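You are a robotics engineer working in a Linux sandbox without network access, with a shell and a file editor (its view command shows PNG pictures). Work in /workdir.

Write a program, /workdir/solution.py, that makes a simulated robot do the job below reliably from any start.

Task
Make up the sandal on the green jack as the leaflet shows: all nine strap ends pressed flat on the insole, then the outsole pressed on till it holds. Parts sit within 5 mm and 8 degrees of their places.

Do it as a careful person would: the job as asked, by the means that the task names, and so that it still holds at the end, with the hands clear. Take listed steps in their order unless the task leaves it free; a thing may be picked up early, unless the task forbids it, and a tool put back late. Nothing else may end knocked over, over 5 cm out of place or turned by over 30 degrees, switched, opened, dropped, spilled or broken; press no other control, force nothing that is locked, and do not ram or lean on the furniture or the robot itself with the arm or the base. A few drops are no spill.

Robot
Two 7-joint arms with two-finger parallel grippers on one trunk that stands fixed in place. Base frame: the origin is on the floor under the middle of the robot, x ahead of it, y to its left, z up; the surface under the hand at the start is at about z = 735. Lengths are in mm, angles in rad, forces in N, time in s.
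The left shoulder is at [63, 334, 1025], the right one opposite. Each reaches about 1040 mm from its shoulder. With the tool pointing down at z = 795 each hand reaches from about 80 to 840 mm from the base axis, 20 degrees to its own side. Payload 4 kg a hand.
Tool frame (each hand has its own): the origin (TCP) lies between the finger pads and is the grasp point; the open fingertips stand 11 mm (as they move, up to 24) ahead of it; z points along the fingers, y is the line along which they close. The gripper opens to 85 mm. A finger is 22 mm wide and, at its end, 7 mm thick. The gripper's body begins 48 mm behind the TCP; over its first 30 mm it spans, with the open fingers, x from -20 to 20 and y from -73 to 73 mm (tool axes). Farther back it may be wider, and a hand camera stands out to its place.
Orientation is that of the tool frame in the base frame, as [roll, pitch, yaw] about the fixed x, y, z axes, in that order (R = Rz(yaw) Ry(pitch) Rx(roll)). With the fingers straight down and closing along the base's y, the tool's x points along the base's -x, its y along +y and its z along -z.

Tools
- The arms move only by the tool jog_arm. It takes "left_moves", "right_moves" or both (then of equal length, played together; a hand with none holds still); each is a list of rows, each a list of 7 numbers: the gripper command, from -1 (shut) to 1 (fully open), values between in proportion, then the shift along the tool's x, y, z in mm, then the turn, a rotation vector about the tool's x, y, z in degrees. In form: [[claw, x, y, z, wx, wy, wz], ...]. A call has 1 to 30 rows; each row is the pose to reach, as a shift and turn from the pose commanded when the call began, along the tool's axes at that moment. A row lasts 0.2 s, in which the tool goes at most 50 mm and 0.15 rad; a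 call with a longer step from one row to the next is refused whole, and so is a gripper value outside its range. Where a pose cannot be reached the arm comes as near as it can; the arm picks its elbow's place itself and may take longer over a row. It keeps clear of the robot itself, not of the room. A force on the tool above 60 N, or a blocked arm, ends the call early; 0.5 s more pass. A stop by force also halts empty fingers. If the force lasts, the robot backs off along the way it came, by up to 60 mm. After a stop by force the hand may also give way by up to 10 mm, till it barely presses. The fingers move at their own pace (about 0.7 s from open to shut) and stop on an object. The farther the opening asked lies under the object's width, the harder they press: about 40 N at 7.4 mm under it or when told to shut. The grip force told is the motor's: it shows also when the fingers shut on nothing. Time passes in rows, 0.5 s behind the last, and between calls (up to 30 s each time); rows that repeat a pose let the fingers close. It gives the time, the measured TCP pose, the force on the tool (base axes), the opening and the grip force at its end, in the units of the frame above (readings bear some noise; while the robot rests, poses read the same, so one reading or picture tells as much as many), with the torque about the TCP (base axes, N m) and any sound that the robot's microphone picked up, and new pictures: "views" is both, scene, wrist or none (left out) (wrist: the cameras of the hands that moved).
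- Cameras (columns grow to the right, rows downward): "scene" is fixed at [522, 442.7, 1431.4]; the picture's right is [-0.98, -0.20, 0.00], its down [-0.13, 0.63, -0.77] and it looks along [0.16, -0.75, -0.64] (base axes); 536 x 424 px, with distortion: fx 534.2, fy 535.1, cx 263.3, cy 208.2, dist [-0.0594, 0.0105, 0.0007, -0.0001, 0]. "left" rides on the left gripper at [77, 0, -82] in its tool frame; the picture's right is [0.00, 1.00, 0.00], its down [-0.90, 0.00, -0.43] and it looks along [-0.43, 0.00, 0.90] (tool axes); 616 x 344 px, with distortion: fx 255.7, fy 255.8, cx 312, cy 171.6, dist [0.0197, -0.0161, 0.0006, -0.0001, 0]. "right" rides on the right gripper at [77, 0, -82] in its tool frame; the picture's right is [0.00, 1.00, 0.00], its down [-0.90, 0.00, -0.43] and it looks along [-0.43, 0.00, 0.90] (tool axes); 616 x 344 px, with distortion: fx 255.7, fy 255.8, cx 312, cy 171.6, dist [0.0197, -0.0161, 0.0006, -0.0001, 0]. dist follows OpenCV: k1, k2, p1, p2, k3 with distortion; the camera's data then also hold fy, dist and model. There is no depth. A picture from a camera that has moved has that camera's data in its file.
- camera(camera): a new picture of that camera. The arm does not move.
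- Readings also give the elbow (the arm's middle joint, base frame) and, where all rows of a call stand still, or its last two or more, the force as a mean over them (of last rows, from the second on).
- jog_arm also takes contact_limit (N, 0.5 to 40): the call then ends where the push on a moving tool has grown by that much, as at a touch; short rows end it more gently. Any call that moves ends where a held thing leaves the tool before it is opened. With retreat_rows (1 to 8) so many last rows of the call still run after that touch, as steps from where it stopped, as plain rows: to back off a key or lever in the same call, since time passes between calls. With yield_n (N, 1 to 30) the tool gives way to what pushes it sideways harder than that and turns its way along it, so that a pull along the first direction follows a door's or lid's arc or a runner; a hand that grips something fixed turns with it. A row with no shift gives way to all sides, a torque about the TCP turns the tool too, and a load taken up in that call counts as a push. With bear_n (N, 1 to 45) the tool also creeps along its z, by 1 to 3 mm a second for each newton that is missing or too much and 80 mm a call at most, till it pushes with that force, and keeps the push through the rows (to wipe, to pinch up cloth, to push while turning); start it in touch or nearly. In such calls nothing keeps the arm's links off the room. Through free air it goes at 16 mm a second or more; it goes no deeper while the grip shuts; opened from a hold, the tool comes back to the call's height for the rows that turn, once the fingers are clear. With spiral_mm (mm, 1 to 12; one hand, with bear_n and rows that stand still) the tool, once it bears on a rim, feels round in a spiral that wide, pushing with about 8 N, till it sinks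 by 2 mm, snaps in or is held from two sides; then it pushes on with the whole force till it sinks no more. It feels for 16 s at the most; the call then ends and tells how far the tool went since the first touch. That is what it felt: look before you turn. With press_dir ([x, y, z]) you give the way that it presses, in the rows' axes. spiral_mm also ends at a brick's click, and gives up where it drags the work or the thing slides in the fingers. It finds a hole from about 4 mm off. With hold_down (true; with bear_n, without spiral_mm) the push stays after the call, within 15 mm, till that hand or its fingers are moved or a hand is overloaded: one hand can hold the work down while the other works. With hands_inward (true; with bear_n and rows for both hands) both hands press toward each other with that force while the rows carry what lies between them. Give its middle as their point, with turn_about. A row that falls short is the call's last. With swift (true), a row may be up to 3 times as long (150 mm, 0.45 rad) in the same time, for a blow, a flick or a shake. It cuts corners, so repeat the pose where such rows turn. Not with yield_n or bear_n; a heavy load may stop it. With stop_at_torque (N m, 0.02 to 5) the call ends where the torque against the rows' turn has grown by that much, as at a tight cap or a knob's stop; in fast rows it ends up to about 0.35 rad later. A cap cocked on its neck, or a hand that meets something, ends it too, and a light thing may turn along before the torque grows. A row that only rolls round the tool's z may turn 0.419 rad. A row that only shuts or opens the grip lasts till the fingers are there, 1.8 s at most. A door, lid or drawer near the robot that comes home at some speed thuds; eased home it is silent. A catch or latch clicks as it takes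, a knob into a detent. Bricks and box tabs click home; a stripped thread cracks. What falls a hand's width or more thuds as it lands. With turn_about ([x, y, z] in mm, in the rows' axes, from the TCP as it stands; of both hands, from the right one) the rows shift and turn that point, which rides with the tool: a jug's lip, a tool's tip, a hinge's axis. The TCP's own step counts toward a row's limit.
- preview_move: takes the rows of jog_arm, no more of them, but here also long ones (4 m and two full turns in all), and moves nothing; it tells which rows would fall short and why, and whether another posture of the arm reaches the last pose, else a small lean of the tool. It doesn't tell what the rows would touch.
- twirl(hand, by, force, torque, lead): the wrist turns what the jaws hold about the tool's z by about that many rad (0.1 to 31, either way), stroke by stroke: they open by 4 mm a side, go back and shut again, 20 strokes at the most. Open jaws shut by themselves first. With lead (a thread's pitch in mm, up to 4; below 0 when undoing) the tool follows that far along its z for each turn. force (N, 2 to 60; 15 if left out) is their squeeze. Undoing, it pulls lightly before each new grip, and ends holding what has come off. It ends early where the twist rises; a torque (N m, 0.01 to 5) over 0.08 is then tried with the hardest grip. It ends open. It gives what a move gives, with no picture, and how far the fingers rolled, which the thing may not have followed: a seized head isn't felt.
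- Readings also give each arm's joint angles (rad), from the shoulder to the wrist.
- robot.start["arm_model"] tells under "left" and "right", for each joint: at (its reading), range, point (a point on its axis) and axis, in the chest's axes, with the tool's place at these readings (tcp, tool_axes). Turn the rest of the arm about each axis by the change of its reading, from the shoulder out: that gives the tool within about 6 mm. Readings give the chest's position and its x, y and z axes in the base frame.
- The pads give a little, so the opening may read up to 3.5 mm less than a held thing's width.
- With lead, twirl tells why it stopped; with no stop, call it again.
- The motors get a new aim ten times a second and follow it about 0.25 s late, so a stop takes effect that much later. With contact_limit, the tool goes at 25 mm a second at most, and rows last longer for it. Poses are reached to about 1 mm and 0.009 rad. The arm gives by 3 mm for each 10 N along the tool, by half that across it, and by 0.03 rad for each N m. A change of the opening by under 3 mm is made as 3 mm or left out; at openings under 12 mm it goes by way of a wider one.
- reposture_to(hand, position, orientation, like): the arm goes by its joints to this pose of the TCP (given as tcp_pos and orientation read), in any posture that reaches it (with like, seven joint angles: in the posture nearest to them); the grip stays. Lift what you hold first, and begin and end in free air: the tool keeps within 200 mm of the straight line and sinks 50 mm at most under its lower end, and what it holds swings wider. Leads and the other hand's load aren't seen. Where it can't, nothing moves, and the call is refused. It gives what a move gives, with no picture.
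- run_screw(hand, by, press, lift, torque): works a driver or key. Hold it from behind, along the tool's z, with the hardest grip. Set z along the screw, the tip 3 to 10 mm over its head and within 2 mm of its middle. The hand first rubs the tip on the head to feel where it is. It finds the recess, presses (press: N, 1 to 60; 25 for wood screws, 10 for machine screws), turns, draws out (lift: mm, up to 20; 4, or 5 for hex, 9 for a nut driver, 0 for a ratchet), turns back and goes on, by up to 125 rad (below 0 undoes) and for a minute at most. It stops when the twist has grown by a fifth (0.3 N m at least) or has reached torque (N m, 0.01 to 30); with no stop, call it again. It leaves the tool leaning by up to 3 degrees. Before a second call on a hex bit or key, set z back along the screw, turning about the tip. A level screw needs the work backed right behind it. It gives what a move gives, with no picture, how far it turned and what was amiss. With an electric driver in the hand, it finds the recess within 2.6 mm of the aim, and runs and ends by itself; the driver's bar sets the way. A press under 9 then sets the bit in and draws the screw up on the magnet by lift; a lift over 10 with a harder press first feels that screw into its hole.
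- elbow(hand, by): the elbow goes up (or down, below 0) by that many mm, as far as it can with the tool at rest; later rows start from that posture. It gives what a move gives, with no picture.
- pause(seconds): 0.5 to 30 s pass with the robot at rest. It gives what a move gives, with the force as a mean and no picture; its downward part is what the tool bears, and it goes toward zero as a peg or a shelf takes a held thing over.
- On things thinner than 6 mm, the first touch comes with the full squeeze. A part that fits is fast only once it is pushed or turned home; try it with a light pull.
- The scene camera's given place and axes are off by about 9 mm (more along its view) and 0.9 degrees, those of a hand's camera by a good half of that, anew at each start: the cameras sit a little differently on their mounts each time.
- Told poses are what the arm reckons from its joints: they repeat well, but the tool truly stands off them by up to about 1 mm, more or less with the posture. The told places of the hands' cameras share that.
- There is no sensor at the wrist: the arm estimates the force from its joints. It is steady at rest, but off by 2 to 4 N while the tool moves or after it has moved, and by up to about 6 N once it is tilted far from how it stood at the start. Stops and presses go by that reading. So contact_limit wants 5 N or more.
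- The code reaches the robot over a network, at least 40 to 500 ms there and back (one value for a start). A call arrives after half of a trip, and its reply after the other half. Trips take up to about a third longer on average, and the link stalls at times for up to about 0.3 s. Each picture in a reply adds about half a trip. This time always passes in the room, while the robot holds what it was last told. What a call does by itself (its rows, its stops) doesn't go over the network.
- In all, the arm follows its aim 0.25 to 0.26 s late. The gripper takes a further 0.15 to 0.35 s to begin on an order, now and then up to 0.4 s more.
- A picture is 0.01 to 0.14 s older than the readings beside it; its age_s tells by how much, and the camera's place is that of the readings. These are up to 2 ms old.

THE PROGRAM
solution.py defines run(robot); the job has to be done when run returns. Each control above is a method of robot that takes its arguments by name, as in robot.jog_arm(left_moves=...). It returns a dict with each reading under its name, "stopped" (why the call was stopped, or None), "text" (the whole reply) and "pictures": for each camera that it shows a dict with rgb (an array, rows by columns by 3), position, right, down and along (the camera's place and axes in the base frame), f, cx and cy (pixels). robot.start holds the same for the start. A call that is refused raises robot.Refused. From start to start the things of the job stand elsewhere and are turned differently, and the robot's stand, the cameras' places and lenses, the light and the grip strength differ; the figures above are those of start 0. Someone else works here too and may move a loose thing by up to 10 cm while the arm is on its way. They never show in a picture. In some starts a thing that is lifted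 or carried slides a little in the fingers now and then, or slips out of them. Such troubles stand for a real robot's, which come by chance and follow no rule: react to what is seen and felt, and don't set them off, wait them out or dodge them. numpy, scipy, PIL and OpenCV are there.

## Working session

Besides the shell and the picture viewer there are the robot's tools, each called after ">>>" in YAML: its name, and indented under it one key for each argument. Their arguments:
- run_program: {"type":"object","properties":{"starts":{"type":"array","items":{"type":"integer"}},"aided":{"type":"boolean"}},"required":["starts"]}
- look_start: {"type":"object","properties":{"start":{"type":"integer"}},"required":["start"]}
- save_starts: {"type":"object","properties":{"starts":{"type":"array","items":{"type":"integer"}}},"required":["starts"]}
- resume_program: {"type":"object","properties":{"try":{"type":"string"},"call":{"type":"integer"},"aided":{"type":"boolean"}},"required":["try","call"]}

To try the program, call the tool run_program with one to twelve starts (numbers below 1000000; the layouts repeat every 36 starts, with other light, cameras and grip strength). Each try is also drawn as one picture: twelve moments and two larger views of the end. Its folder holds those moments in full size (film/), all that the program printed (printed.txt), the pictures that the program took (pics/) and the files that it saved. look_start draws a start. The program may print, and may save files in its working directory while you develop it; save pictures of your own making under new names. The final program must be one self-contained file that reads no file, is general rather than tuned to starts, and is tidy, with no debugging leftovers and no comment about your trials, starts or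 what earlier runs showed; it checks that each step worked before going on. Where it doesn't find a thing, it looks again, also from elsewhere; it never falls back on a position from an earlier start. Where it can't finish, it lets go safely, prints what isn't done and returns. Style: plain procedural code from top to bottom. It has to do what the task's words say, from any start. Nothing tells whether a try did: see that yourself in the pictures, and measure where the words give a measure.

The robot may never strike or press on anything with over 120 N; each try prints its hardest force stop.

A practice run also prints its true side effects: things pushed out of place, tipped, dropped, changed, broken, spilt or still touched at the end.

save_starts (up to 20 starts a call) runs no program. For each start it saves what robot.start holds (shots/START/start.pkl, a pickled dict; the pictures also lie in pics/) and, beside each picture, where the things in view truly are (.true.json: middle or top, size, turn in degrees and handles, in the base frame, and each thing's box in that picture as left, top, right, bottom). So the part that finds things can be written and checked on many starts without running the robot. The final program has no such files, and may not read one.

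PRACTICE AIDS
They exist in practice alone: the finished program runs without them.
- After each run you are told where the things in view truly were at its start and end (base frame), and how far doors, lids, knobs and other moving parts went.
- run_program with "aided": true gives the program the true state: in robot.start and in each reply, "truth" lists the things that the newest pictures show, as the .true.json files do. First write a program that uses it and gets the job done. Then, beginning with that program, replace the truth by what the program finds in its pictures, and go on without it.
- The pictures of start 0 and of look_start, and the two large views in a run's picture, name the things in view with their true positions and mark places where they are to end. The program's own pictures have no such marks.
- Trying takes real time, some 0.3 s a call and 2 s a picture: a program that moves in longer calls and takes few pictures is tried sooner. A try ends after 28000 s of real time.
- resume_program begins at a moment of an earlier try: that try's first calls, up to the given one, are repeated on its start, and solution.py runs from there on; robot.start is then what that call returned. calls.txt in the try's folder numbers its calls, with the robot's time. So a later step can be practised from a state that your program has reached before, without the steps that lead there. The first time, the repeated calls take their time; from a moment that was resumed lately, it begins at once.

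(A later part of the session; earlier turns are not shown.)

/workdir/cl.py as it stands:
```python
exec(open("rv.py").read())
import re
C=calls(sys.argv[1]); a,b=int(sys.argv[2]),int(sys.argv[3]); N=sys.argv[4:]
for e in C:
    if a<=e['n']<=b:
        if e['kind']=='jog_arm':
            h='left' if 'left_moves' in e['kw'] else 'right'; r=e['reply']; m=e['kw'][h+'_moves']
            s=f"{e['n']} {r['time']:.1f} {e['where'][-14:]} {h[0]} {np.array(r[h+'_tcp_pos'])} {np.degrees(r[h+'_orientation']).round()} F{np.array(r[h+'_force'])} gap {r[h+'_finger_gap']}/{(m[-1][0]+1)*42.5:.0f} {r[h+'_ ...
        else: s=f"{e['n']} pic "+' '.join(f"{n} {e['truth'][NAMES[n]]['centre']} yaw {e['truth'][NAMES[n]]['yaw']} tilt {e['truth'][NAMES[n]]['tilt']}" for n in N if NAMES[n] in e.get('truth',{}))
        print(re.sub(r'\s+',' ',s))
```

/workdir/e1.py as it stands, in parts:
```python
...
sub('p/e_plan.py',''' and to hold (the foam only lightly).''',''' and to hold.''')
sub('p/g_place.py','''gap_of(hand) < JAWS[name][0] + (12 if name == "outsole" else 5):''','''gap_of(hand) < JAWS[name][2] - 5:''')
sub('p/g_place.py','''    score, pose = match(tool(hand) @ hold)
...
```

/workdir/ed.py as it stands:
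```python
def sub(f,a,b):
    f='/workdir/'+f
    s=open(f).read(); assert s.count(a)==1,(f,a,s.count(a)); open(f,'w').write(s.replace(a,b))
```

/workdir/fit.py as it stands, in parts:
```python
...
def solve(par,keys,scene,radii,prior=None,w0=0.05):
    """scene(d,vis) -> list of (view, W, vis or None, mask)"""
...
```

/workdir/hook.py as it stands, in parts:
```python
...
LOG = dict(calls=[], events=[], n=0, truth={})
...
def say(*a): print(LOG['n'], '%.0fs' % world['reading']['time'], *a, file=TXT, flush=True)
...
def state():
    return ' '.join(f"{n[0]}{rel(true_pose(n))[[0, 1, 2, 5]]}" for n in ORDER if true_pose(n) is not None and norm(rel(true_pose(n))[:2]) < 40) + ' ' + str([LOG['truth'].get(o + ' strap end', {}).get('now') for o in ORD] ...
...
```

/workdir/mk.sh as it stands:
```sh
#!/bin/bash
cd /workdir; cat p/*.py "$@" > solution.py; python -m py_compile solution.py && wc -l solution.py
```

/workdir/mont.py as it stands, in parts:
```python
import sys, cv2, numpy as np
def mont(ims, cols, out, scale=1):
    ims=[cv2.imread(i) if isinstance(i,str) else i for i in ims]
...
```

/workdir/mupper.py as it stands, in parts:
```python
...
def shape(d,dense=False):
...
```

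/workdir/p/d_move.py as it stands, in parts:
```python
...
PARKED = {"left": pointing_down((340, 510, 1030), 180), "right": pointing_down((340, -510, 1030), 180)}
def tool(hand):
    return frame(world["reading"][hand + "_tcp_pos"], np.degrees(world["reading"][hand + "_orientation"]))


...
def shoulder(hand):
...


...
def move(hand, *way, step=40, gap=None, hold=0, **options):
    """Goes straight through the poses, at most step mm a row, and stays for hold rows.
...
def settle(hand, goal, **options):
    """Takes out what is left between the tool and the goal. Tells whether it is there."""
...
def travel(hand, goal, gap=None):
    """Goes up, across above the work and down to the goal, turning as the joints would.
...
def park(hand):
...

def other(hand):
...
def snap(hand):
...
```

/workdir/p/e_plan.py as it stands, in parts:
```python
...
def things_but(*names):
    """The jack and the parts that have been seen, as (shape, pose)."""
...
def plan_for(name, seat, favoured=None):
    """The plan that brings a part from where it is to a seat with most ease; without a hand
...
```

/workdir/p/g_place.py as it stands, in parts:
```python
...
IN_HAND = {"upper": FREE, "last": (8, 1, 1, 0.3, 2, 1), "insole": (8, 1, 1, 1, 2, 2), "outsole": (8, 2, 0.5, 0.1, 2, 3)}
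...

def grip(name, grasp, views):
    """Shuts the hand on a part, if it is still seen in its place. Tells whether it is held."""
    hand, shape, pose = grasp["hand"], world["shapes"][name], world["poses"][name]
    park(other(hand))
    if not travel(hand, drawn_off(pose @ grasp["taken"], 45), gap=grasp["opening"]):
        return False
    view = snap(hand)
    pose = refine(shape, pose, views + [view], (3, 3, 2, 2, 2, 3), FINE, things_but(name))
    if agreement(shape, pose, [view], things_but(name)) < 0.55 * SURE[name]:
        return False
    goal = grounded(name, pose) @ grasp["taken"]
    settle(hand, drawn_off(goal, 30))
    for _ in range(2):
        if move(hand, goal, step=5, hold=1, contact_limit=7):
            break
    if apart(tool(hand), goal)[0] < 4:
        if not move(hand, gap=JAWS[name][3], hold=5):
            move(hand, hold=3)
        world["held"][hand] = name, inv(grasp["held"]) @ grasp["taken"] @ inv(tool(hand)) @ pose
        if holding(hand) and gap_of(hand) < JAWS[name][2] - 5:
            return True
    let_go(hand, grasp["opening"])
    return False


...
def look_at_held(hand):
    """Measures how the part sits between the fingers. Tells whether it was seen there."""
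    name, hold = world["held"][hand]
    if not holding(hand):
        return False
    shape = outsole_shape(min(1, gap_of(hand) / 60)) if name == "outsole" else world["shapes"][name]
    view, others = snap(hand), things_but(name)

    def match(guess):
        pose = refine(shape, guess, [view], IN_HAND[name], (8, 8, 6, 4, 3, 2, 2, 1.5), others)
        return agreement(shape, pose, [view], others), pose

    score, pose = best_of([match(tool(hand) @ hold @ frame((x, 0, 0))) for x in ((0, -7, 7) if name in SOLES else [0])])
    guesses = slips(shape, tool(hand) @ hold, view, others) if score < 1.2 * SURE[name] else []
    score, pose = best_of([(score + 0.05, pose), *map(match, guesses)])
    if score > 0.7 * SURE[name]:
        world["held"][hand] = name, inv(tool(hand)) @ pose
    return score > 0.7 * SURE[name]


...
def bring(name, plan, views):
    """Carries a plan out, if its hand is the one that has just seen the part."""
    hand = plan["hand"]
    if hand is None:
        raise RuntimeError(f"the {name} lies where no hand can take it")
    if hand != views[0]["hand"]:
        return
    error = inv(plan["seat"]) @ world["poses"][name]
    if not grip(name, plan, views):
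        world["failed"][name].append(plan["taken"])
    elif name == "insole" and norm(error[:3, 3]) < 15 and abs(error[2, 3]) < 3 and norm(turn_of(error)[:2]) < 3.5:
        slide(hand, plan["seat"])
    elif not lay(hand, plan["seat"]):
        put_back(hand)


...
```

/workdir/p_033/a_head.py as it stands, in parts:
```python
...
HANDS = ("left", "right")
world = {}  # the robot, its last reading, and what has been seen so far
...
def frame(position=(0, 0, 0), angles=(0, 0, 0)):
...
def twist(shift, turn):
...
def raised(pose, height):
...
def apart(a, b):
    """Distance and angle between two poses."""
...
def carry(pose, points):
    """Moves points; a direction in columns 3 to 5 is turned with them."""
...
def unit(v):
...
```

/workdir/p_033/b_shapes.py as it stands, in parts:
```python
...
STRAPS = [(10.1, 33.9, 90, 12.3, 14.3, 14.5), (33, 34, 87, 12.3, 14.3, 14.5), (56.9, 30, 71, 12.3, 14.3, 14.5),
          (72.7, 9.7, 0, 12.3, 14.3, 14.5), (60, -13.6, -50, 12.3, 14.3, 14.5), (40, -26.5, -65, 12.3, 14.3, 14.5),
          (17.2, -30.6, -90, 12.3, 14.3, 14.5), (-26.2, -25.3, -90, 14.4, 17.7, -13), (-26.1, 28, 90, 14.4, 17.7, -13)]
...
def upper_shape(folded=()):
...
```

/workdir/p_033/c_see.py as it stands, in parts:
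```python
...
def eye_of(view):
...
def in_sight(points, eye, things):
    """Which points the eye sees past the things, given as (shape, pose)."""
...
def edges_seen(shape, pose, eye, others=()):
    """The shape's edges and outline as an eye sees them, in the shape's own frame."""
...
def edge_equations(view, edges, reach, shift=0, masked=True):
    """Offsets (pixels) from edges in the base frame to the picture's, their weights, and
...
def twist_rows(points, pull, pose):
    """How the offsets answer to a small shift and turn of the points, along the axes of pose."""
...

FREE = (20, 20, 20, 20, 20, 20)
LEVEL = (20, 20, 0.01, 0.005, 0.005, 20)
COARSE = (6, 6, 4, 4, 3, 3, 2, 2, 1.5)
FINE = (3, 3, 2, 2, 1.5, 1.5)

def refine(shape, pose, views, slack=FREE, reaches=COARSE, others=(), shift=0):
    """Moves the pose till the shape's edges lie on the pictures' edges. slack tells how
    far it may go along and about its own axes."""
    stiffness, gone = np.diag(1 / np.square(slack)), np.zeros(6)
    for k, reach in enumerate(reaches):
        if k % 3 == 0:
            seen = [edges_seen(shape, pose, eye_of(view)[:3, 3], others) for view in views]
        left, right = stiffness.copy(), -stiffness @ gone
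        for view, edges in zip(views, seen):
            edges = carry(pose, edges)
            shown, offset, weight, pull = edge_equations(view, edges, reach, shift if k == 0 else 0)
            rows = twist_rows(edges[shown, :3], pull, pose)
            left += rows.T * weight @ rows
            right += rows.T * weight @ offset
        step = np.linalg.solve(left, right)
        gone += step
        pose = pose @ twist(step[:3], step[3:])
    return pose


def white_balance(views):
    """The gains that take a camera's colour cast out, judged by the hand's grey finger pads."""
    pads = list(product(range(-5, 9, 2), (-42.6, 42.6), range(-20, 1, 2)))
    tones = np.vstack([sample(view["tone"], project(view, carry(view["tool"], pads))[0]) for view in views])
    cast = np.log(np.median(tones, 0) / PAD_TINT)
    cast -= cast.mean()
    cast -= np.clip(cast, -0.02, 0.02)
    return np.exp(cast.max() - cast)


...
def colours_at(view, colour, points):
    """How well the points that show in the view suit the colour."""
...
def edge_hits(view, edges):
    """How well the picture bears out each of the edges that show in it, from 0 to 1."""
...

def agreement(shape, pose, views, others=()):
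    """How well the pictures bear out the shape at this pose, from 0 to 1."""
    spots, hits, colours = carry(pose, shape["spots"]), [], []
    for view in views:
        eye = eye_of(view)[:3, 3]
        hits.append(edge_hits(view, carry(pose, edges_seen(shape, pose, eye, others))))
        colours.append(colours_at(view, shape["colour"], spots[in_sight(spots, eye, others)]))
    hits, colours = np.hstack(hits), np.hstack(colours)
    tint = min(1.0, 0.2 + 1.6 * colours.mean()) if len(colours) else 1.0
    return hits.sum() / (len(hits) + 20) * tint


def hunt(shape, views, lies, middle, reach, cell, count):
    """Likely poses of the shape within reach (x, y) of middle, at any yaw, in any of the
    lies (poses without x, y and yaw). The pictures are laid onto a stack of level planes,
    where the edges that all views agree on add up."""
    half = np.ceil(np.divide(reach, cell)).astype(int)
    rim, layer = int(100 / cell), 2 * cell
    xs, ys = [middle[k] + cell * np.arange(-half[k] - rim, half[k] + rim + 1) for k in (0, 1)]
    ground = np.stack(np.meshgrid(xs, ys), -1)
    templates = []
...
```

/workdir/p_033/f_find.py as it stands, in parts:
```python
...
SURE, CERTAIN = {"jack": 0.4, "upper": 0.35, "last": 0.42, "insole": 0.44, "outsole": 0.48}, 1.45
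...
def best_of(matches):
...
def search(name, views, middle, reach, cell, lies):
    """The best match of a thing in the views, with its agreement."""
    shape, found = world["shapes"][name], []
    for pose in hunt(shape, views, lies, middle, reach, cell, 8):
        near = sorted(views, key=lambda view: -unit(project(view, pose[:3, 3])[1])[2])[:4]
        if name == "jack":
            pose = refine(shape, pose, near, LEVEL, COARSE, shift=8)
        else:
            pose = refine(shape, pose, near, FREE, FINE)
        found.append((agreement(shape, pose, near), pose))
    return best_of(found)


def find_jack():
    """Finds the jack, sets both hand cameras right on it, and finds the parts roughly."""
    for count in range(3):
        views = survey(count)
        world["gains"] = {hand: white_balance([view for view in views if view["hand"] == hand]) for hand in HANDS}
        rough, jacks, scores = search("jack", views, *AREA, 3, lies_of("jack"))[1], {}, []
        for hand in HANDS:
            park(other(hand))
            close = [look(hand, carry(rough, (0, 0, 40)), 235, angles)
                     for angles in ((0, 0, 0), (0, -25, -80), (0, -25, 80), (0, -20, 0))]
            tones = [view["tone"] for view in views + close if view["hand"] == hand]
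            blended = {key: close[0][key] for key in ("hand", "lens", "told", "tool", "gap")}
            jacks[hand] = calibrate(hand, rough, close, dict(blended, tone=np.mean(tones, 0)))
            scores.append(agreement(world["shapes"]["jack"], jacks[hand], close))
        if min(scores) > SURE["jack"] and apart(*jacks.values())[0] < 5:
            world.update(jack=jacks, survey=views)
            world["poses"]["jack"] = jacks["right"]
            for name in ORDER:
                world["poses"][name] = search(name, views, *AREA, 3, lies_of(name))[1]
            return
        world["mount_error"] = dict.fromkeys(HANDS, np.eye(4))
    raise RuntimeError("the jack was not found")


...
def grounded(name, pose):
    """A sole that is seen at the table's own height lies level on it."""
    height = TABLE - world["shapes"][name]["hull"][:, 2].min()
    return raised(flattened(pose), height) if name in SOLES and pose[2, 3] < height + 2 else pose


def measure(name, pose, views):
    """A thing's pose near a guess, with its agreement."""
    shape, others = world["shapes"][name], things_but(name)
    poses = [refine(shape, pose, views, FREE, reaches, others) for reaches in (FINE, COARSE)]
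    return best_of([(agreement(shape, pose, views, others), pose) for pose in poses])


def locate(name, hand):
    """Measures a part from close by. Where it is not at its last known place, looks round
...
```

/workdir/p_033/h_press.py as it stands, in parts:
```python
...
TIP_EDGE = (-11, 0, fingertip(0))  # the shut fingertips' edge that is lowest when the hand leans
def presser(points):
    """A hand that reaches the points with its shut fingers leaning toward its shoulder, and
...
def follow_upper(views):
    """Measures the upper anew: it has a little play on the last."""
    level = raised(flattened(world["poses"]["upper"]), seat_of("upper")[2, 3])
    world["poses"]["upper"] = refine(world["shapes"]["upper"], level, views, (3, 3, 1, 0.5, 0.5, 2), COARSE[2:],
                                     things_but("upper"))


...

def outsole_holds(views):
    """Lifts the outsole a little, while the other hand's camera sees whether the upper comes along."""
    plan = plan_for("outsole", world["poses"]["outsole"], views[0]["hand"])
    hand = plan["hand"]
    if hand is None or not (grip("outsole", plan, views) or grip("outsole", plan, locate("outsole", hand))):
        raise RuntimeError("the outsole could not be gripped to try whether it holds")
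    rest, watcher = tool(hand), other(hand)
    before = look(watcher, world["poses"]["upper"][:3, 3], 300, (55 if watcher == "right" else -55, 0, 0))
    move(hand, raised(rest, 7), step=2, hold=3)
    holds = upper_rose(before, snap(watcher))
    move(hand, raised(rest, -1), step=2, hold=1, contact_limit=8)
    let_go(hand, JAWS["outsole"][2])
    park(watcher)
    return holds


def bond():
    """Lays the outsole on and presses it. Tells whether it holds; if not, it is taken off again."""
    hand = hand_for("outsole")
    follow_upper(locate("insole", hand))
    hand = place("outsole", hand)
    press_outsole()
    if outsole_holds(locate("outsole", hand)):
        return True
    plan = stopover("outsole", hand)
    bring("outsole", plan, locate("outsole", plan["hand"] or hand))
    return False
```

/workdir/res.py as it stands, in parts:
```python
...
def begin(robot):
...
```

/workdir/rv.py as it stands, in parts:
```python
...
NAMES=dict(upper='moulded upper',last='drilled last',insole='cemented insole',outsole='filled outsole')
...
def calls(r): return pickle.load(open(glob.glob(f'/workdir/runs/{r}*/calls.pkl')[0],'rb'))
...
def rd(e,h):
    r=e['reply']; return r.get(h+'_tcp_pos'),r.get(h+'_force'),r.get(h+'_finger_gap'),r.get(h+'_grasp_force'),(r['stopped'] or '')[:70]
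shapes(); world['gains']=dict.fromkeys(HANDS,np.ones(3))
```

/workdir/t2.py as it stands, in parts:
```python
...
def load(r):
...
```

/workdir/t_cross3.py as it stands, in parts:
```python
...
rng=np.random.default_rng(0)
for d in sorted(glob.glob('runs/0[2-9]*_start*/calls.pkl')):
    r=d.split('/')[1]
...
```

```bash
cd /workdir && export OMP_NUM_THREADS=1 OPENBLAS_NUM_THREADS=1; cat > e2.py <<'E'
from ed import sub
import re
s=open('p/c_see.py').read()
a=s.index('def refine('); b=s.index('def white_balance')
s=s[:a]+s[b:]
a=s.index('FREE = ('); b=s.index('def white_balance'); consts=s[a:b]; s=s[:a]+s[b:]
a=s.index('def agreement('); b=s.index('def hunt(')
s=s[:a]+'''def agreement(shape, poses, views, others=()):
    """How well the pictures bear out the shape, each at its own pose, from 0 to 1."""
    hits, colours = [], []
    for pose, view in zip(poses, views):
        eye, spots = eye_of(view)[:3, 3], carry(pose, shape["spots"])
        hits.append(edge_hits(view, carry(pose, edges_seen(shape, pose, eye, others))))
        colours.append(colours_at(view, shape["colour"], spots[in_sight(spots, eye, others)]))
    hits, colours = np.hstack(hits), np.hstack(colours)
    tint = min(1.0, 0.2 + 1.6 * colours.mean()) if len(colours) else 1.0
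    return hits.sum() / (len(hits) + 20) * tint


'''+consts+'''def refine(shape, pose, views, slack, reaches, others=(), shift=0):
    """Moves the pose till the shape's edges lie on the pictures' edges; returns the agreement
    and the pose. slack tells how far it may go along and about its own axes. Each view has
    a little play, as the arm stands slightly off its told pose."""
    stiffness = np.diag(1 / np.square([*slack, *[0.4] * 3 * len(views)]))
    gone = np.zeros(len(stiffness))
    plays = 6 + np.arange(3 * len(views)).reshape(-1, 3)
    for k, reach in enumerate(reaches):
        if k % 3 == 0:
            seen = [edges_seen(shape, pose, eye_of(view)[:3, 3], others) for view in views]
        left, right = stiffness.copy(), -stiffness @ gone
        for view, edges, play in zip(views, seen, plays):
            edges, own = carry(frame(gone[play]) @ pose, edges), np.r_[:6, play]
            shown, offset, weight, pull = edge_equations(view, edges, reach, shift if k == 0 else 0)
            rows = np.c_[twist_rows(edges[shown, :3], pull, pose), pull]
            left[np.ix_(own, own)] += rows.T * weight @ rows
            right[own] += rows.T * weight @ offset
        step = np.linalg.solve(left, right)
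        gone += step
        pose = pose @ twist(step[:3], step[3:6])
    return agreement(shape, [frame(gone[play]) @ pose for play in plays], views, others), pose


'''+s[b:]
open('p/c_see.py','w').write(s)
sub('p/f_find.py','''        if name == "jack":
            pose = refine(shape, pose, near, LEVEL, COARSE, shift=8)
        else:
            pose = refine(shape, pose, near, FREE, FINE)
        found.append((agreement(shape, pose, near), pose))
''','''        if name == "jack":
            found.append(refine(shape, pose, near, LEVEL, COARSE, shift=8))
        else:
            found.append(refine(shape, pose, near, FREE, FINE))
''')
sub('p/f_find.py','''jacks[hand], close))''','''[jacks[hand]] * len(close), close))''')
sub('p/f_find.py','''    shape, others = world["shapes"][name], things_but(name)
    poses = [refine(shape, pose, views, FREE, reaches, others) for reaches in (FINE, COARSE)]
    return best_of([(agreement(shape, pose, views, others), pose) for pose in poses])
''','''    shape, others = world["shapes"][name], things_but(name)
    return best_of([refine(shape, pose, views, FREE, reaches, others) for reaches in (FINE, COARSE)])
''')
sub('p/f_find.py','''pose[2, 3] < height + 2 else''','''pose[2, 3] < height + 2.5 else''')
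sub('p/g_place.py','''def grip(name, grasp, views):''','''def grip(name, grasp):''')
sub('p/g_place.py','''    view = snap(hand)
    pose = refine(shape, pose, views + [view], (3, 3, 2, 2, 2, 3), FINE, things_but(name))
    if agreement(shape, pose, [view], things_but(name)) < 0.55 * SURE[name]:
''','''    score, pose = refine(shape, pose, [snap(hand)], (1, 1, 0.5, 0.1, 0.1, 0.3), COARSE, things_but(name))
    if score < 0.7 * SURE[name]:
''')
sub('p/g_place.py','''        pose = refine(shape, guess, [view], IN_HAND[name], (8, 8, 6, 4, 3, 2, 2, 1.5), others)
        return agreement(shape, pose, [view], others), pose
''','''        return refine(shape, guess, [view], IN_HAND[name], (8, 8, 6, 4, 3, 2, 2, 1.5), others)
''')
sub('p/g_place.py','''    view, others = snap(hand), things_but(name)

''','''    shape = dict(shape, spots=np.zeros((0, 3)))  # at a slant, glare hides the colour
    view, others = snap(hand), things_but(name)

''')
sub('p/g_place.py','''grip(name, plan, views)''','''grip(name, plan)''')
sub('p/h_press.py','''                                     things_but("upper"))''','''                                     things_but("upper"))[1]''')
sub('p/h_press.py','''def outsole_holds(views):
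    """Lifts the outsole a little, while the other hand's camera sees whether the upper comes along."""
    plan = plan_for("outsole", world["poses"]["outsole"], views[0]["hand"])
    hand = plan["hand"]
    if hand is None or not (grip("outsole", plan, views) or grip("outsole", plan, locate("outsole", hand))):
        raise RuntimeError("the outsole could not be gripped to try whether it holds")
''','''def outsole_holds(hand):
    """Lifts the outsole a little, while the other hand's camera sees whether the upper comes along."""
    for _ in range(3):
        locate("outsole", hand)
        plan = plan_for("outsole", world["poses"]["outsole"], hand)
        hand = plan["hand"] or other(hand)
        if plan["hand"] and grip("outsole", plan):
            break
    else:
        raise RuntimeError("the outsole could not be gripped to try whether it holds")
''')
sub('p/h_press.py','''outsole_holds(locate("outsole", hand))''','''outsole_holds(hand)''')
E
python e2.py; ./mk.sh hook.py; python cl.py 034_start29 400 432 outsole insole | cut -c1-175 | grep -v travel
```

```text
1512 solution.py
400 pic outsole [616.0, -93.0, 922.0] yaw 6.0 tilt 1 insole [615.0, -94.0, 850.0] yaw 6.0 tilt 0
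401 689.6 lace/bring/lay l [592.1 -95.7 914.6] [180. -19. 7.] F[-1.5 -1.2 0. ] gap 44.1/40 13.2N n4 
402 pic outsole [616.0, -92.0, 895.0] yaw 6.0 tilt 2 insole [615.0, -94.0, 850.0] yaw 6.0 tilt 0
403 690.9 ing/lay/settle l [592. -95.5 911.4] [180. -19. 7.] F[-2.3 -0.4 0.6] gap 44.1/40 13.7N n2 
404 691.9 ing/lay/settle l [591.4 -96.5 912.7] [180. -18. 7.] F[-1.2 0.2 -0.1] gap 44.1/40 13.5N n2 
405 692.9 ing/lay/settle l [591.8 -96.1 912.1] [180. -19. 7.] F[-2.1 -0.8 -0.1] gap 44.1/40 13.4N n2 
406 694.5 lace/bring/lay l [592.2 -95.7 886.3] [180. -19. 7.] F[-1. -0.3 -0.3] gap 57.6/40 38.7N n5 
407 pic outsole [616.0, -92.0, 869.0] yaw 6.0 tilt 2 insole [615.0, -94.0, 850.0] yaw 6.0 tilt 0
408 695.8 ing/lay/settle l [589.9 -96. 886. ] [179. -19. 6.] F[-0.8 -1. -0.9] gap 58.5/40 38.9N n2 
409 696.8 ing/lay/settle l [591. -96.3 885.1] [180. -20. 7.] F[-2.1 -0.4 -0.1] gap 58.5/40 38.5N n2 
410 698.8 lace/bring/lay l [591.5 -96.4 877.9] [180. -20. 7.] F[-1.1 -0.4 1.5] gap 58.5/40 38.6N n6 row 6 (left hand): the force on the tool 
411 701.8 /bring/lay/rub l [590.5 -95.8 877.9] [180. -20. 6.] F[-0.8 0.2 2.3] gap 58.5/40 39.4N n12 
412 703.8 ing/lay/let_go l [590.5 -96.4 877. ] [179. -20. 6.] F[-2. 0.3 -1.7] gap 74.1/74 0.1N n5 
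413 705.1 ing/lay/let_go l [590.8 -95.6 921.5] [179. -20. 6.] F[-0.3 0.7 -1.8] gap 74.1/74 0.0N n4 
415 pic outsole [615.0, -93.0, 861.0] yaw 5.0 tilt 0 insole [613.0, -94.0, 850.0] yaw 6.0 tilt 0
417 pic outsole [615.0, -93.0, 861.0] yaw 5.0 tilt 0 insole [613.0, -94.0, 850.0] yaw 6.0 tilt 0
419 pic outsole [615.0, -93.0, 861.0] yaw 5.0 tilt 0 insole [613.0, -94.0, 850.0] yaw 6.0 tilt 0
422 722.8 outsole/settle r [606.8 -91.4 903.7] [180. -15. 23.] F[-0.2 0.6 2.9] gap 0.0/0 31.2N n2 
423 725.4 /press_outsole r [608.3 -91.1 891.7] [-180. -15. 24.] F[-0.4 1.3 1.5] gap 0.0/0 28.6N n9 row 9 (right hand): the force on the tool 
424 732.0 /press_outsole r [608.3 -91. 891.2] [-180. -17. 24.] F[-6.5 -0.9 46.7] gap 0.0/0 29.1N n30 
425 733.8 /press_outsole r [612.5 -89.3 912.1] [180. -15. 24.] F[-1.9 -1.3 0.6] gap 0.0/0 30.9N n6 
428 pic outsole [616.0, -92.0, 860.0] yaw 5.0 tilt 0 insole [613.0, -94.0, 850.0] yaw 6.0 tilt 0
430 pic outsole [616.0, -92.0, 860.0] yaw 5.0 tilt 0 insole [613.0, -94.0, 850.0] yaw 6.0 tilt 0
432 pic outsole [616.0, -92.0, 860.0] yaw 5.0 tilt 0 insole [613.0, -94.0, 850.0] yaw 6.0 tilt 0
```

```bash
cd /workdir && export OMP_NUM_THREADS=1 OPENBLAS_NUM_THREADS=1; cat > t_press.py <<'E'
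exec(open("rv.py").read())
import re
SH={'left':np.array([63,334,0]),'right':np.array([63,-334,0])}
for d in sorted(glob.glob('runs/0[2-9]*_start*/calls.pkl')):
    r=d.split('/')[1]
    if int(r[:3])<int(sys.argv[1]): continue
    C=pickle.load(open(d,'rb')); L=open(f'runs/{r}/log.txt').read().split('\n'); H=[(int(l.split()[0]),l.split()[3]) for l in L if 'HOLDS' in l]
    for i,e in enumerate(C):
        if e['where'].endswith('press_outsole') and 'bear_n' in e['kw']:
            h='left' if 'left_moves' in e['kw'] else 'right'
            def TP(x): return frame(x['reply'][h+'_tcp_pos'],np.degrees(x['reply'][h+'_orientation']))
            a,b=carry(TP(C[i-1]),TIP_EDGE),carry(TP(e),TIP_EDGE); u=unit((a-SH[h])*(1,1,0)); M=np.array([u,np.cross((0,0,1),u),(0,0,1)])
            TA={}; [TA.update(x['truth']) for x in [x for x in C[i:] if 'pics' in x][:3]]
            TB={}; [TB.update(x['truth']) for x in [x for x in C[:i] if 'pics' in x][-3:]]
            def P(T,n): return np.array(T[NAMES[n]]['centre']) if NAMES[n] in T else np.full(3,np.nan)
            def Y(T): return T[NAMES['outsole']]['yaw']-T[NAMES['insole']]['yaw'] if NAMES['insole'] in T else np.nan
            ok=[x[1] for x in H if x[0]>e['n']][:1]
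            s=f"{r.replace('_start','/')} {h[0]} {ok and ok[0][0]} R{norm((a-SH[h])[:2]):.0f} tip{M@(b-a)} F{(M@e['reply'][h+'_force'])[:2]} o-i{M@(P(TB,'outsole')-P(TB,'insole'))} {Y(TB):.0f} do{(M@(P(TA,'outsole')-P(TB,'outsole')))[:2]} di{(M@(P(TA,'insole')-P(TB,'insole')))[:2]} {e['reply'].get('sound') or ''}"
            print(re.sub(r'\s+',' ',s))
E
python t_press.py 30
```

```text
030/10 r T R577 tip[ 1.7 0.2 -1.8] F[-7.4 0.2] o-i[-1. 0.3 11. ] -1 do[1.3 0.6] di[0.3 1. ] 
030/12 r T R588 tip[ 1.4 -0. -2. ] F[-5. -1.3] o-i[ 0.4 0.9 11. ] -1 do[ 0.9 -0.4] di[1.3 0.6] 
030/13 r T R572 tip[ 1.6 -0.3 -1.6] F[-5.6 0.2] o-i[ 0. 0. 11.] 0 do[ 1. -0.2] di[ 1. -0.2] 
030/4 r T R629 tip[ 1.3 -0.1 -2.1] F[-5.4 -1.6] o-i[ 0. 0. 11.] 0 do[0. 0.] di[0. 0.] 
031/14 r T R595 tip[ 1.1 0.4 -2. ] F[-6.3 0.4] o-i[ 1.3 -2.5 11. ] 2 do[0.3 1. ] di[ 1.6 -1.6] 
031/15 r T R581 tip[ 1.1 0.4 -0.6] F[-7.4 2.4] o-i[-2.5 -1.2 10. ] 1 do[1.3 0.6] di[-1.3 -0.6] 
031/16 r T R605 tip[ 1.4 0.1 -1.9] F[-5. -2.3] o-i[ 0. 0. 11.] 2 do[1.3 0.5] di[1.3 0.5] 
031/17 r T R610 tip[ 1.1 0.3 -1.9] F[-7.5 -0.8] o-i[-0.4 -0.9 11. ] 2 do[ 0.9 -0.4] di[ 0.9 -0.4] 
031/18 r T R556 tip[ 1.3 0.1 -1.8] F[-7.6 0.2] o-i[-1. 0.3 11. ] 0 do[ 1. -0.3] di[0. 0.] 
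031/19 r T R576 tip[ 1.8 -0.1 -1.8] F[-7.3 1.8] o-i[ 0.4 0.9 11. ] 3 do[ 0.9 -0.4] di[1.3 0.5] 
031/32 l T R733 tip[ 1.4 0.1 -1.3] F[-1.1 -0.8] o-i[ 0.4 -0.9 11. ] 0 do[0.9 0.4] di[ 1.3 -0.5] 
031/34 r F R597 tip[ 1.3 0.3 -0.7] F[-7.6 1.1] o-i[ 0. 0. 12.] 1 do[ 1. -0.2] di[ 1. -0.2] 
031/34 r F R597 tip[ 1.5 0.5 -1.1] F[-5.5 0.2] o-i[ 0. 0. 18.] 0 do[ 1. -0.2] di[1.1 0.8] 
031/34 r F R599 tip[ 0.8 -0. -0.6] F[-6.2 1.9] o-i[ 4.3 1.3 10. ] 1 do[ 1. -0.2] di[0. 0.] 
031/34 r F R600 tip[ 1.3 0.1 -0.6] F[-6.9 1.8] o-i[ 3.3 1.5 17. ] 1 do[ 1.8 -1.3] di[ 1. -0.2] 
031/34 r T R599 tip[ 1.1 0.3 -1.9] F[-6. 1.3] o-i[ 0. 0. 11.] 0 do[ 1. -0.2] di[ 1. -0.2] 
032/34 r F R597 tip[ 1.3 0.5 -0.9] F[-6.9 2.5] o-i[ 3.9 -0.6 11. ] -2 do[ 1. -0.2] di[ 1. -0.2] 
033/21 r T R580 tip[ 1.8 0.1 -1.6] F[-4.7 0.3] o-i[ 0. 0. 11.] 1 do[0.4 0.9] di[0.4 0.9] 
033/22 r T R559 tip[ 1.2 -0.1 -1.7] F[-6.7 0.5] o-i[-1. 0.3 11. ] 0 do[ 1. -0.3] di[0. 0.] 
033/23 r T R618 tip[ 1. 0.1 -0.6] F[-7.7 -0.4] o-i[ 0.7 -1.3 10. ] 1 do[ 1. -0.3] di[ 1.6 -1.6] 
033/24 r F R549 tip[ 0.6 0.1 -1. ] F[-7.3 0.6] o-i[ 1. -0.3 12. ] -3 do[0. 0.] di[ 1. -0.3] 
033/24 r T R551 tip[ 1.4 -0.2 -1.7] F[-6. 1.] o-i[-0.3 -1. 11. ] 0 do[ 1. -0.3] di[ 0.6 -1.3] 
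033/26 r T R614 tip[ 1.7 0. -2. ] F[-7.5 -0.1] o-i[-0.9 0.4 11. ] -1 do[ 1.8 -0.9] di[1.3 0.5] 
033/27 r T R596 tip[ 1.6 0. -1.9] F[-4.3 0.9] o-i[ 0. 0. 11.] 2 do[ 1. -0.3] di[ 1. -0.3] 
033/28 r T R585 tip[ 1.2 0.2 -1.7] F[-5.3 0.6] o-i[ 0. 0. 11.] 0 do[ 0.9 -0.3] di[ 0.9 -0.3] 
034/24 r F R553 tip[ 1.6 -0.2 -0.8] F[-6.8 -0.5] o-i[-1. 0.3 12. ] -1 do[ 1. -0.3] di[0. 0.] 
034/24 r T R551 tip[ 1.2 -0.4 -1.8] F[-5.5 0.5] o-i[ 0. 0. 11.] 0 do[ 1. -0.3] di[ 1. -0.3] 
034/25 r T R553 tip[ 0.8 -0.5 -1.9] F[-6.2 2.3] o-i[-0.3 -1. 11. ] -1 do[0. 0.] di[-0.3 -1. ] 
034/26 r F R612 tip[ 1.4 0.2 -1. ] F[-9.4 1.2] o-i[ 0.4 0.9 12. ] 1 do[ 0.9 -0.4] di[1.3 0.5] 
034/26 r T R610 tip[ 1.3 0.5 -1.8] F[-6.7 0.1] o-i[ 0. 0. 11.] 0 do[ 0.9 -0.4] di[ 0.9 -0.4] 
034/29 r F R593 tip[ 1. 0.1 -0.6] F[-6.3 1.8] o-i[ 2.2 0.1 11. ] -1 do[1.3 0.5] di[0. 0.] 
034/29 r T R590 tip[ 1.7 -0.3 -1.9] F[-2.7 2. ] o-i[ 0. 0. 11.] 2 do[0. 0.] di[0. 0.] 
034/30 r T R637 tip[ 1.7 0.4 -1.9] F[-9.3 0.3] o-i[ 0.9 -0.3 11. ] -2 do[1.3 0.6] di[2.2 0.3] 
034/35 r T R621 tip[ 1.4 0.2 -1.6] F[-4. 0.2] o-i[ 0. 0. 11.] 0 do[ 0.9 -0.4] di[ 0.9 -0.4] 
```

```bash
cd /workdir && export OMP_NUM_THREADS=1 OPENBLAS_NUM_THREADS=1; cat resume.py; cat x.py | head -30; for r in 034_start24 034_start26 033_start24 031_start34; do grep "PLACED outsole" runs/$r/log.txt | head -1 | cut -c1-40; done
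```

```text
import sys,pickle,glob,base64,zlib
r,n=sys.argv[1],int(sys.argv[2])
C=pickle.load(open(glob.glob(f'runs/{r}*/calls.pkl')[0],'rb'))
e=[e for e in C if 'pics' in e and e['n']<=n][-1]; W=e['world']
W['arm']=pickle.load(open('shots/0/start.pkl','rb'))['arm_model']
for c in C:
    if c['n']<=n:
        for h in('left','right'):
            if h+'_moves' in c['kw']: W['grip'][h]=c['kw'][h+'_moves'][-1][0]
print(f'''
import base64
def begin(robot):
    world.update(pickle.loads(base64.b64decode({base64.b64encode(pickle.dumps(W))!r})))
    world.update(robot=robot, reading=robot.start, chest=np.array([0,0,1024.8])); LOG['n']={n}
    world["shapes"] = dict(jack=jack_shape(), upper=upper_shape(), last=last_shape(), insole=insole_shape(), outsole=outsole_shape())
    world.update(grasps={{name: list(grasps(name)) for name in ORDER}}, failed={{name: [] for name in ORDER}})
    world["reading"]=robot.pause(seconds=.5)
''')
_rub=rub
def rub(hand,pose):
    snap(hand); say('before rub',state(), world['reading'][hand+'_force'], gap_of(hand)); _rub(hand,pose); snap(hand); say('after rub',state(), world['reading'][hand+'_force'])
_lah=look_at_held
def look_at_held(h):
    p=tool(h)@world['held'][h][1]; r=_lah(h); say('  predicted',err(world['held'][h][0],p),world['reading'][h+'_grasp_force']); return r
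def _run(robot):
    begin(robot); world['shapes']['upper']=upper_shape(STRAPS)
    hand = hand_for("outsole")
    follow_upper(locate("insole", hand))
    hand = place("outsole", hand)
    press_outsole(); outsole_holds(locate("outsole", hand))
299 496s PLACED outsole u[ 7.4 -3.3 85.1
265 526s PLACED outsole u[ 5.9 -1.9 85.1
300 512s PLACED outsole u[ 7.5 -2.8 85.1
276 475s PLACED outsole u[ 5.8 -1.2 85.1
```

```bash
cd /workdir && export OMP_NUM_THREADS=1 OPENBLAS_NUM_THREADS=1; cat > x.py <<'E'
def tip(hand,tag):
    snap(hand); J=world['poses']['jack']; say(tag,carry(inv(J)@tool(hand),TIP_EDGE),np.array(world['reading'][hand+'_force'])@J[:3,:3],state().split(' [0')[0])
def _run(robot):
    begin(robot); world['shapes']['upper']=upper_shape(STRAPS)
    h0=[h for h in HANDS if apart(tool(h),PARKED[h])[0]>30][0]
    locate('outsole',h0)
    cross = carry(world["poses"]["outsole"], (-12, 0, 7))
    hand, stance = presser([cross + (0, 0, 30)])
    park(other(hand))
    touch = frame(cross) @ stance
    travel(hand, raised(touch, 20), gap=0)
    settle(hand, raised(touch, 10))
    move(hand, raised(touch, -8), step=2, contact_limit=5); tip(hand,'touch')
    push = unit(0.26 * unit((shoulder(hand) - cross) * (1, 1, 0)) - (0, 0, 1))
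    low=frame(3*push)@tool(hand); y=world['poses']['outsole'][:3,1]
    move(hand,low,*[frame(s*y)@low for s in (4,-4,1,0)],step=1,hold=2); tip(hand,'rubbed')
    move(hand, hold=29, bear_n=45, press_dir=(push @ tool(hand)[:3, :3]).tolist()); tip(hand,'pressed')
    move(hand, frame(-55 * push) @ tool(hand), step=10); tip(hand,'off')
    outsole_holds(hand)
E
python resume.py 034_start24 299 > res.py; ./mk.sh hook.py res.py x.py
```

```text
1540 solution.py
```

>>> resume_program:
  try: "034_start24"
  call: 299
  aided: true

```text
start 24: the program ran to its end; ended at 572 s after 41 calls; force stops 0; side effects: none; picture: runs/035_start24/film.png
truly, at the start (base frame, mm): moulded upper middle [559.0, -73.0, 771.0], turned -40.0 degrees; drilled last middle [574.0, -347.0, 786.0], turned -5.0 degrees; cemented insole middle [729.0, -299.0, 749.0], turned -64.0 degrees; filled outsole middle [764.0, -38.0, 742.0], turned -85.0 degrees; eighth strap end middle [552.0, -85.0, 827.0], turned to 125.0 degrees (shut 0.0, open 125.0); left footbed middle [581.0, -466.0, 750.0], turned 3.0 degrees; rib rest middle [580.0, -466.0, 741.0], turned 3.0 degrees; peg block middle [551.0, -346.0, 753.0], turned -5.0 degrees; ninth strap end middle [582.0, -32.0, 807.0], turned to 125.0 degrees (shut 0.0, open 125.0); left tread sole middle [585.0, -566.0, 742.0], turned 3.0 degrees; seventh strap end middle [578.0, -113.0, 805.0], turned to 125.0 degrees (shut 0.0, open 125.0); first strap end middle [607.0, -48.0, 786.0], turned to 125.0 degrees (shut 0.0, open 125.0); left toe strap middle [710.0, -455.0, 759.0], turned 3.0 degrees; toe rest middle [576.0, -16.0, 753.0], turned 3.0 degrees; sixth strap end middle [596.0, -123.0, 791.0], turned to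 124.9 degrees (shut 0.0, open 125.0); second strap end middle [622.0, -61.0, 775.0], turned to 125.0 degrees (shut 0.0, open 125.0)
truly, at the end (base frame, mm): moulded upper middle [603.0, -166.0, 819.0], turned 3.0 degrees; drilled last middle [600.0, -164.0, 816.0], turned 3.0 degrees; cemented insole middle [601.0, -164.0, 850.0], turned 2.0 degrees; filled outsole middle [602.0, -164.0, 862.0], turned 2.0 degrees; ninth strap end middle [576.0, -148.0, 854.0], turned to -0.1 degrees (shut 0.0, open 125.0); first strap end middle [612.0, -139.0, 854.0], turned to 0.2 degrees (shut 0.0, open 125.0); second strap end middle [634.0, -138.0, 854.0], turned to 0.2 degrees (shut 0.0, open 125.0); third strap end middle [656.0, -141.0, 854.0], turned to 0.2 degrees (shut 0.0, open 125.0); fourth strap end middle [667.0, -154.0, 854.0], turned to 0.2 degrees (shut 0.0, open 125.0); toe rest middle [576.0, -16.0, 753.0], turned 3.0 degrees; peg block middle [551.0, -346.0, 753.0], turned -5.0 degrees; rib rest middle [729.0, -299.0, 741.0], turned -64.0 degrees; left footbed middle [581.0, -466.0, 750.0], turned 3.0 degrees; rib rest middle [580.0, -466.0, 741.0], turned 3.0 degrees; leaflet middle [923.0, -138.0, 868.0], turned -87.0 degrees; left toe strap middle [710.0, -455.0, 759.0], turned 3.0 degrees
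truly, parts that move: eighth strap end turns from 0 (shut) to 125 (open) degrees: 125 at the start, -0.7 to 125.1 on the way, 0.2 at the end; ninth strap end turns from 0 (shut) to 125 (open) degrees: 125 at the start, -2 to 125 on the way, -0.1 at the end; seventh strap end turns from 0 (shut) to 125 (open) degrees: 125 at the start, 0.1 to 125 on the way, 0.2 at the end; first strap end turns from 0 (shut) to 125 (open) degrees: 125 at the start, -0.1 to 125 on the way, 0.2 at the end; sixth strap end turns from 0 (shut) to 125 (open) degrees: 124.9 at the start, -0.6 to 124.9 on the way, 0.2 at the end; second strap end turns from 0 (shut) to 125 (open) degrees: 125 at the start, -0.3 to 125 on the way, 0.2 at the end; fifth strap end turns from 0 (shut) to 125 (open) degrees: 125.1 at the start, -0.5 to 125.1 on the way, 0.2 at the end; fourth strap end turns from 0 (shut) to 125 (open) degrees: 124.5 at the start, -0.2 to 124.5 on the way, 0.2 at the end
```

```bash
cd /workdir && cat runs/035_start24/log.txt | sed 's/  */ /g' | cut -c1-200
```

```text
306 506s measure outsole 0.88 rel [ 5.8 1.2 126.3 1.1 0.6 -0.7] err [-0.8 1.8 -1.4 1.1 0.6 -0. ] tilt 1
306 506s presser right [180. -15. 18.1]
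312 520s right stop: row 8 (right hand): the force on the tool changed by as much as was a sound: None F [2.0, -0.3, -2.0] at [592.3, -161.4, 894.4] gap 0.0
313 522s touch [ -6.3 1.3 134.1] [ 2. -0.4 -2. ] u[ 7.4 -3.3 85.1 1. ] l[ 5.6 -0.5 81.7 1.3] i[ 7.6 -0.6 115.7 0.3] o[ 6.6 -0.6 126.7 -0.7]
315 527s rubbed [ -6.5 1.4 133.9] [1.7 0.1 3.6] u[ 7.2 -3.6 85.1 0.5] l[ 5.6 -0.5 82.7 0.3] i[ 6.7 0.4 115.7 -0.7] o[ 6.6 -0.6 126.7 -0.7]
316 527s right stop: sound: None F [-2.6, -1.8, 47.6] at [591.9, -162.1, 893.7] gap 0.0
317 534s pressed [ -5.8 0.9 133.2] [-2.7 -1.7 47.6] u[ 7.6 -3.5 85.1 0.8] l[ 6.6 -0.6 82.7 0.3] i[ 7.6 -0.6 115.7 -0.7] o[ 7.6 -0.6 126.7 -0.7]
319 536s off [ 0.5 3.3 151.4] [ 1.3 -0.7 -1.3] u[ 7.2 -3.4 85.1 0.5] l[ 5.6 -0.5 81.7 0.3] i[ 6.6 -0.6 115.7 -0.7] o[ 6.6 -0.6 127.7 -0.7]
325 544s measure outsole 0.89 rel [ 5.7 1.2 126.8 0.7 0.7 -0.5] err [-0.6 1.2 -0.9 0.7 0.7 0.4] tilt 1
332 555s grip outsole right True score 0.78 gap 58.4 36.3 roll -0 pitch -10 yaw -0 flip 0 cost -2.0
340 572s HOLDS False u[ 7.9 -2.3 85.1 -0.2] l[ 5.3 0. 81.7 0.1] i[ 6.3 -0. 115.7 -0.9] o[ 7.3 -0.1 127.7 -0.9] [0.2, 0.2, 0.2, 0.2, 0.2, 0.2, None, 0.2, -0.1]
340 572s END u[ 7.9 -2.3 85.1 -0.2] l[ 5.3 0. 81.7 0.1] i[ 6.3 -0. 115.7 -0.9] o[ 7.3 -0.1 127.7 -0.9] [0.2, 0.2, 0.2, 0.2, 0.2, 0.2, None, 0.2, -0.1] cpu 4.187853125
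```

```bash
cd /workdir && export OMP_NUM_THREADS=1 OPENBLAS_NUM_THREADS=1; cat > x.py <<'E'
def tip(hand,tag):
    snap(hand); J=world['poses']['jack']; say(tag,carry(inv(J)@tool(hand),TIP_EDGE),np.array(world['reading'][hand+'_force'])@J[:3,:3],state().split(' [0')[0],LOG['truth'][NAMES['outsole']]['tilt'])
def _run(robot):
    begin(robot); world['shapes']['upper']=upper_shape(STRAPS)
    h0=[h for h in HANDS if apart(tool(h),PARKED[h])[0]>30][0]
    locate('outsole',h0)
    cross = carry(world["poses"]["outsole"], (-12, 0, 7))
    hand, stance = presser([cross + (0, 0, 30)])
    park(other(hand))
    touch = frame(cross) @ stance
    travel(hand, raised(touch, 20), gap=0)
    settle(hand, raised(touch, 10))
    move(hand, raised(touch, -8), step=2, contact_limit=5); tip(hand,'touch')
    push = unit(0.26 * unit((shoulder(hand) - cross) * (1, 1, 0)) - (0, 0, 1))
    y=world['poses']['outsole'][:3,1]; pd=(push @ tool(hand)[:3, :3]).tolist()
    for F in (10,):
        move(hand,hold=8,bear_n=F,press_dir=pd); tip(hand,f'bear {F}')
        for s in (3,3,-3,-3,-3,-3,3,3):
            move(hand,frame(s*y)@tool(hand),step=1,hold=2,bear_n=F,press_dir=pd); tip(hand,f'{s}')
    move(hand, hold=29, bear_n=45, press_dir=pd); tip(hand,'pressed')
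    move(hand, frame(-55 * push) @ tool(hand), step=10); tip(hand,'off')
E
./mk.sh hook.py res.py x.py
```

```text
1542 solution.py
```

>>> resume_program:
  try: "034_start24"
  call: 299
  aided: true

```text
start 24: the program ran to its end; ended at 546 s after 34 calls; force stops 0; side effects: none; picture: runs/036_start24/film.png
truly, at the start (base frame, mm): moulded upper middle [559.0, -73.0, 771.0], turned -40.0 degrees; drilled last middle [574.0, -347.0, 786.0], turned -5.0 degrees; cemented insole middle [729.0, -299.0, 749.0], turned -64.0 degrees; filled outsole middle [764.0, -38.0, 742.0], turned -85.0 degrees; eighth strap end middle [552.0, -85.0, 827.0], turned to 125.0 degrees (shut 0.0, open 125.0); left footbed middle [581.0, -466.0, 750.0], turned 3.0 degrees; rib rest middle [580.0, -466.0, 741.0], turned 3.0 degrees; peg block middle [551.0, -346.0, 753.0], turned -5.0 degrees; ninth strap end middle [582.0, -32.0, 807.0], turned to 125.0 degrees (shut 0.0, open 125.0); left tread sole middle [585.0, -566.0, 742.0], turned 3.0 degrees; seventh strap end middle [578.0, -113.0, 805.0], turned to 125.0 degrees (shut 0.0, open 125.0); first strap end middle [607.0, -48.0, 786.0], turned to 125.0 degrees (shut 0.0, open 125.0); left toe strap middle [710.0, -455.0, 759.0], turned 3.0 degrees; toe rest middle [576.0, -16.0, 753.0], turned 3.0 degrees; sixth strap end middle [596.0, -123.0, 791.0], turned to 124.9 degrees (shut 0.0, open 125.0); second strap end middle [622.0, -61.0, 775.0], turned to 125.0 degrees (shut 0.0, open 125.0)
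truly, at the end (base frame, mm): moulded upper middle [602.0, -167.0, 819.0], turned 3.0 degrees; drilled last middle [600.0, -164.0, 816.0], turned 3.0 degrees; cemented insole middle [602.0, -164.0, 850.0], turned 2.0 degrees; filled outsole middle [602.0, -164.0, 862.0], turned 2.0 degrees; first strap end middle [611.0, -140.0, 854.0], turned to 0.2 degrees (shut 0.0, open 125.0); ninth strap end middle [575.0, -149.0, 854.0], turned to -0.1 degrees (shut 0.0, open 125.0); toe rest middle [576.0, -16.0, 753.0], turned 3.0 degrees; peg block middle [551.0, -346.0, 753.0], turned -5.0 degrees; rib rest middle [729.0, -299.0, 741.0], turned -64.0 degrees; leaflet middle [923.0, -138.0, 868.0], turned -87.0 degrees; left footbed middle [581.0, -466.0, 750.0], turned 3.0 degrees; left toe strap middle [710.0, -455.0, 759.0], turned 3.0 degrees; rib rest middle [580.0, -466.0, 741.0], turned 3.0 degrees; left instep strap middle [785.0, -449.0, 758.0], turned 3.0 degrees; polishing cloth middle [535.0, 271.0, 755.0], its own corners [[508.0, 388.0, 738.0], [533.0, 289.0, 736.0], [631.0, 169.0, 736.0], [487.0, 309.0, 748.0]], 20% lying open; left tread sole middle [585.0, -566.0, 742.0], turned 3.0 degrees
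truly, parts that move: eighth strap end turns from 0 (shut) to 125 (open) degrees: 125 at the start, 0.2 to 125 on the way, 0.2 at the end; ninth strap end turns from 0 (shut) to 125 (open) degrees: 125 at the start, -2 to 125 on the way, -0.1 at the end; seventh strap end turns from 0 (shut) to 125 (open) degrees: 125 at the start, 125 to 125 on the way, 125 at the end; first strap end turns from 0 (shut) to 125 (open) degrees: 125 at the start, 0.2 to 125 on the way, 0.2 at the end; sixth strap end turns from 0 (shut) to 125 (open) degrees: 124.9 at the start, 124.9 to 124.9 on the way, 124.9 at the end; second strap end turns from 0 (shut) to 125 (open) degrees: 125 at the start, 125 to 125 on the way, 125 at the end
```

```bash
cd /workdir && grep -v stop: runs/036_start24/log.txt | sed 's/  */ /g' | cut -c1-200
```

```text
306 506s measure outsole 0.87 rel [ 5.9 1.3 126.6 0.6 0.6 -0.7] err [-0.7 1.8 -1.1 0.6 0.6 -0. ] tilt 1
306 506s presser right [180. -15. 18.1]
311 520s touch [ -6.1 1.8 134.3] [ 1.3 -0.2 -0.1] u[ 7.5 -3.6 84.7 0.3] l[ 5.6 -0.5 81.7 1.3] i[ 7.6 -0.6 115.7 0.3] o[ 6.6 -0.6 126.7 -0.7] 1
313 522s bear 10 [ -6.1 1.8 133.8] [ 1. -0.6 10.1] u[ 7.5 -3.6 84.7 1.3] l[ 5.6 -0.5 81.7 1.3] i[ 7.6 -0.6 115.7 0.3] o[ 6.6 -0.6 126.7 -0.7] 0
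315 524s 3 [ -5.7 3.4 133.9] [ 0.7 -2.6 9.8] u[ 7.5 -2.6 85.7 0.3] l[ 6.7 0.4 82.7 1.3] i[ 7.6 0.4 115.7 0.3] o[ 7.6 0.4 126.7 -0.7] 1
317 526s 3 [ -5.6 4.2 133.8] [-0. -4.5 10.2] u[ 7.6 -1.6 85.7 -0.7] l[ 6.7 0.4 82.7 0.3] i[ 7.7 1.4 115.7 -0.7] o[ 7.7 2.4 126.7 -0.7] 1
319 528s -3 [ -5.3 4. 133.8] [-0.1 -1.4 10.7] u[ 7.5 -2.6 85.7 -0.7] l[ 6.6 -0.6 82.7 0.3] i[ 7.7 1.4 115.7 -0.7] o[ 7.7 1.4 126.7 -0.7] 1
321 530s -3 [ -5.6 2. 133.4] [1.5 0.7 9.9] u[ 7.5 -2.6 84.7 -0.7] l[ 6.6 -0.6 82.7 0.3] i[ 7.6 0.4 115.7 -0.7] o[ 7.6 0.4 126.7 -0.7] 1
323 532s -3 [ -5.6 1.1 133.6] [0.8 3.3 9.8] u[ 7.5 -3.6 84.7 0.3] l[ 6.6 -0.6 82.7 0.3] i[ 7.6 -0.6 115.7 -0.7] o[ 7.6 -0.6 126.7 -0.7] 1
325 534s -3 [ -5.8 -0.5 133.8] [1.3 4.5 9.8] u[ 7.4 -4.6 85.7 0.3] l[ 6.6 -1.6 82.7 0.3] i[ 7.6 -1.6 115.7 -0.7] o[ 7.5 -2.6 126.7 -0.7] 2
327 536s 3 [ -5.9 0.5 133.5] [ 0.8 2.3 10. ] u[ 7.5 -3.6 84.7 0.3] l[ 6.6 -0.6 82.7 0.3] i[ 7.6 -0.6 115.7 -0.7] o[ 7.6 -1.6 126.7 -0.7] 1
329 538s 3 [ -5.6 1.1 133.5] [ 0.2 -0.9 10.1] u[ 7.5 -3.6 84.7 0.3] l[ 6.6 -0.6 82.7 0.3] i[ 7.6 -0.6 115.7 -0.7] o[ 7.6 -0.6 126.7 -0.7] 1
331 544s pressed [ -5. 0.9 133.1] [-3.3 -3.4 48.2] u[ 8.5 -3.6 84.7 0.3] l[ 6.6 -0.6 82.7 0.3] i[ 7.6 -0.6 115.7 -0.7] o[ 7.6 -0.6 126.7 -0.7] 1
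333 546s off [ 0.3 3.7 150.8] [ 0.1 -0.9 -1.7] u[ 7.5 -3.6 84.7 0.3] l[ 5.6 -0.5 81.7 0.3] i[ 7.6 -0.6 115.7 -0.7] o[ 7.6 -0.6 127.7 -0.7] 1
333 546s END u[ 7.5 -3.6 84.7 0.3] l[ 5.6 -0.5 81.7 0.3] i[ 7.6 -0.6 115.7 -0.7] o[ 7.6 -0.6 127.7 -0.7] [0.2, None, None, None, None, None, None, None, -0.1] cpu 2.728552994
```

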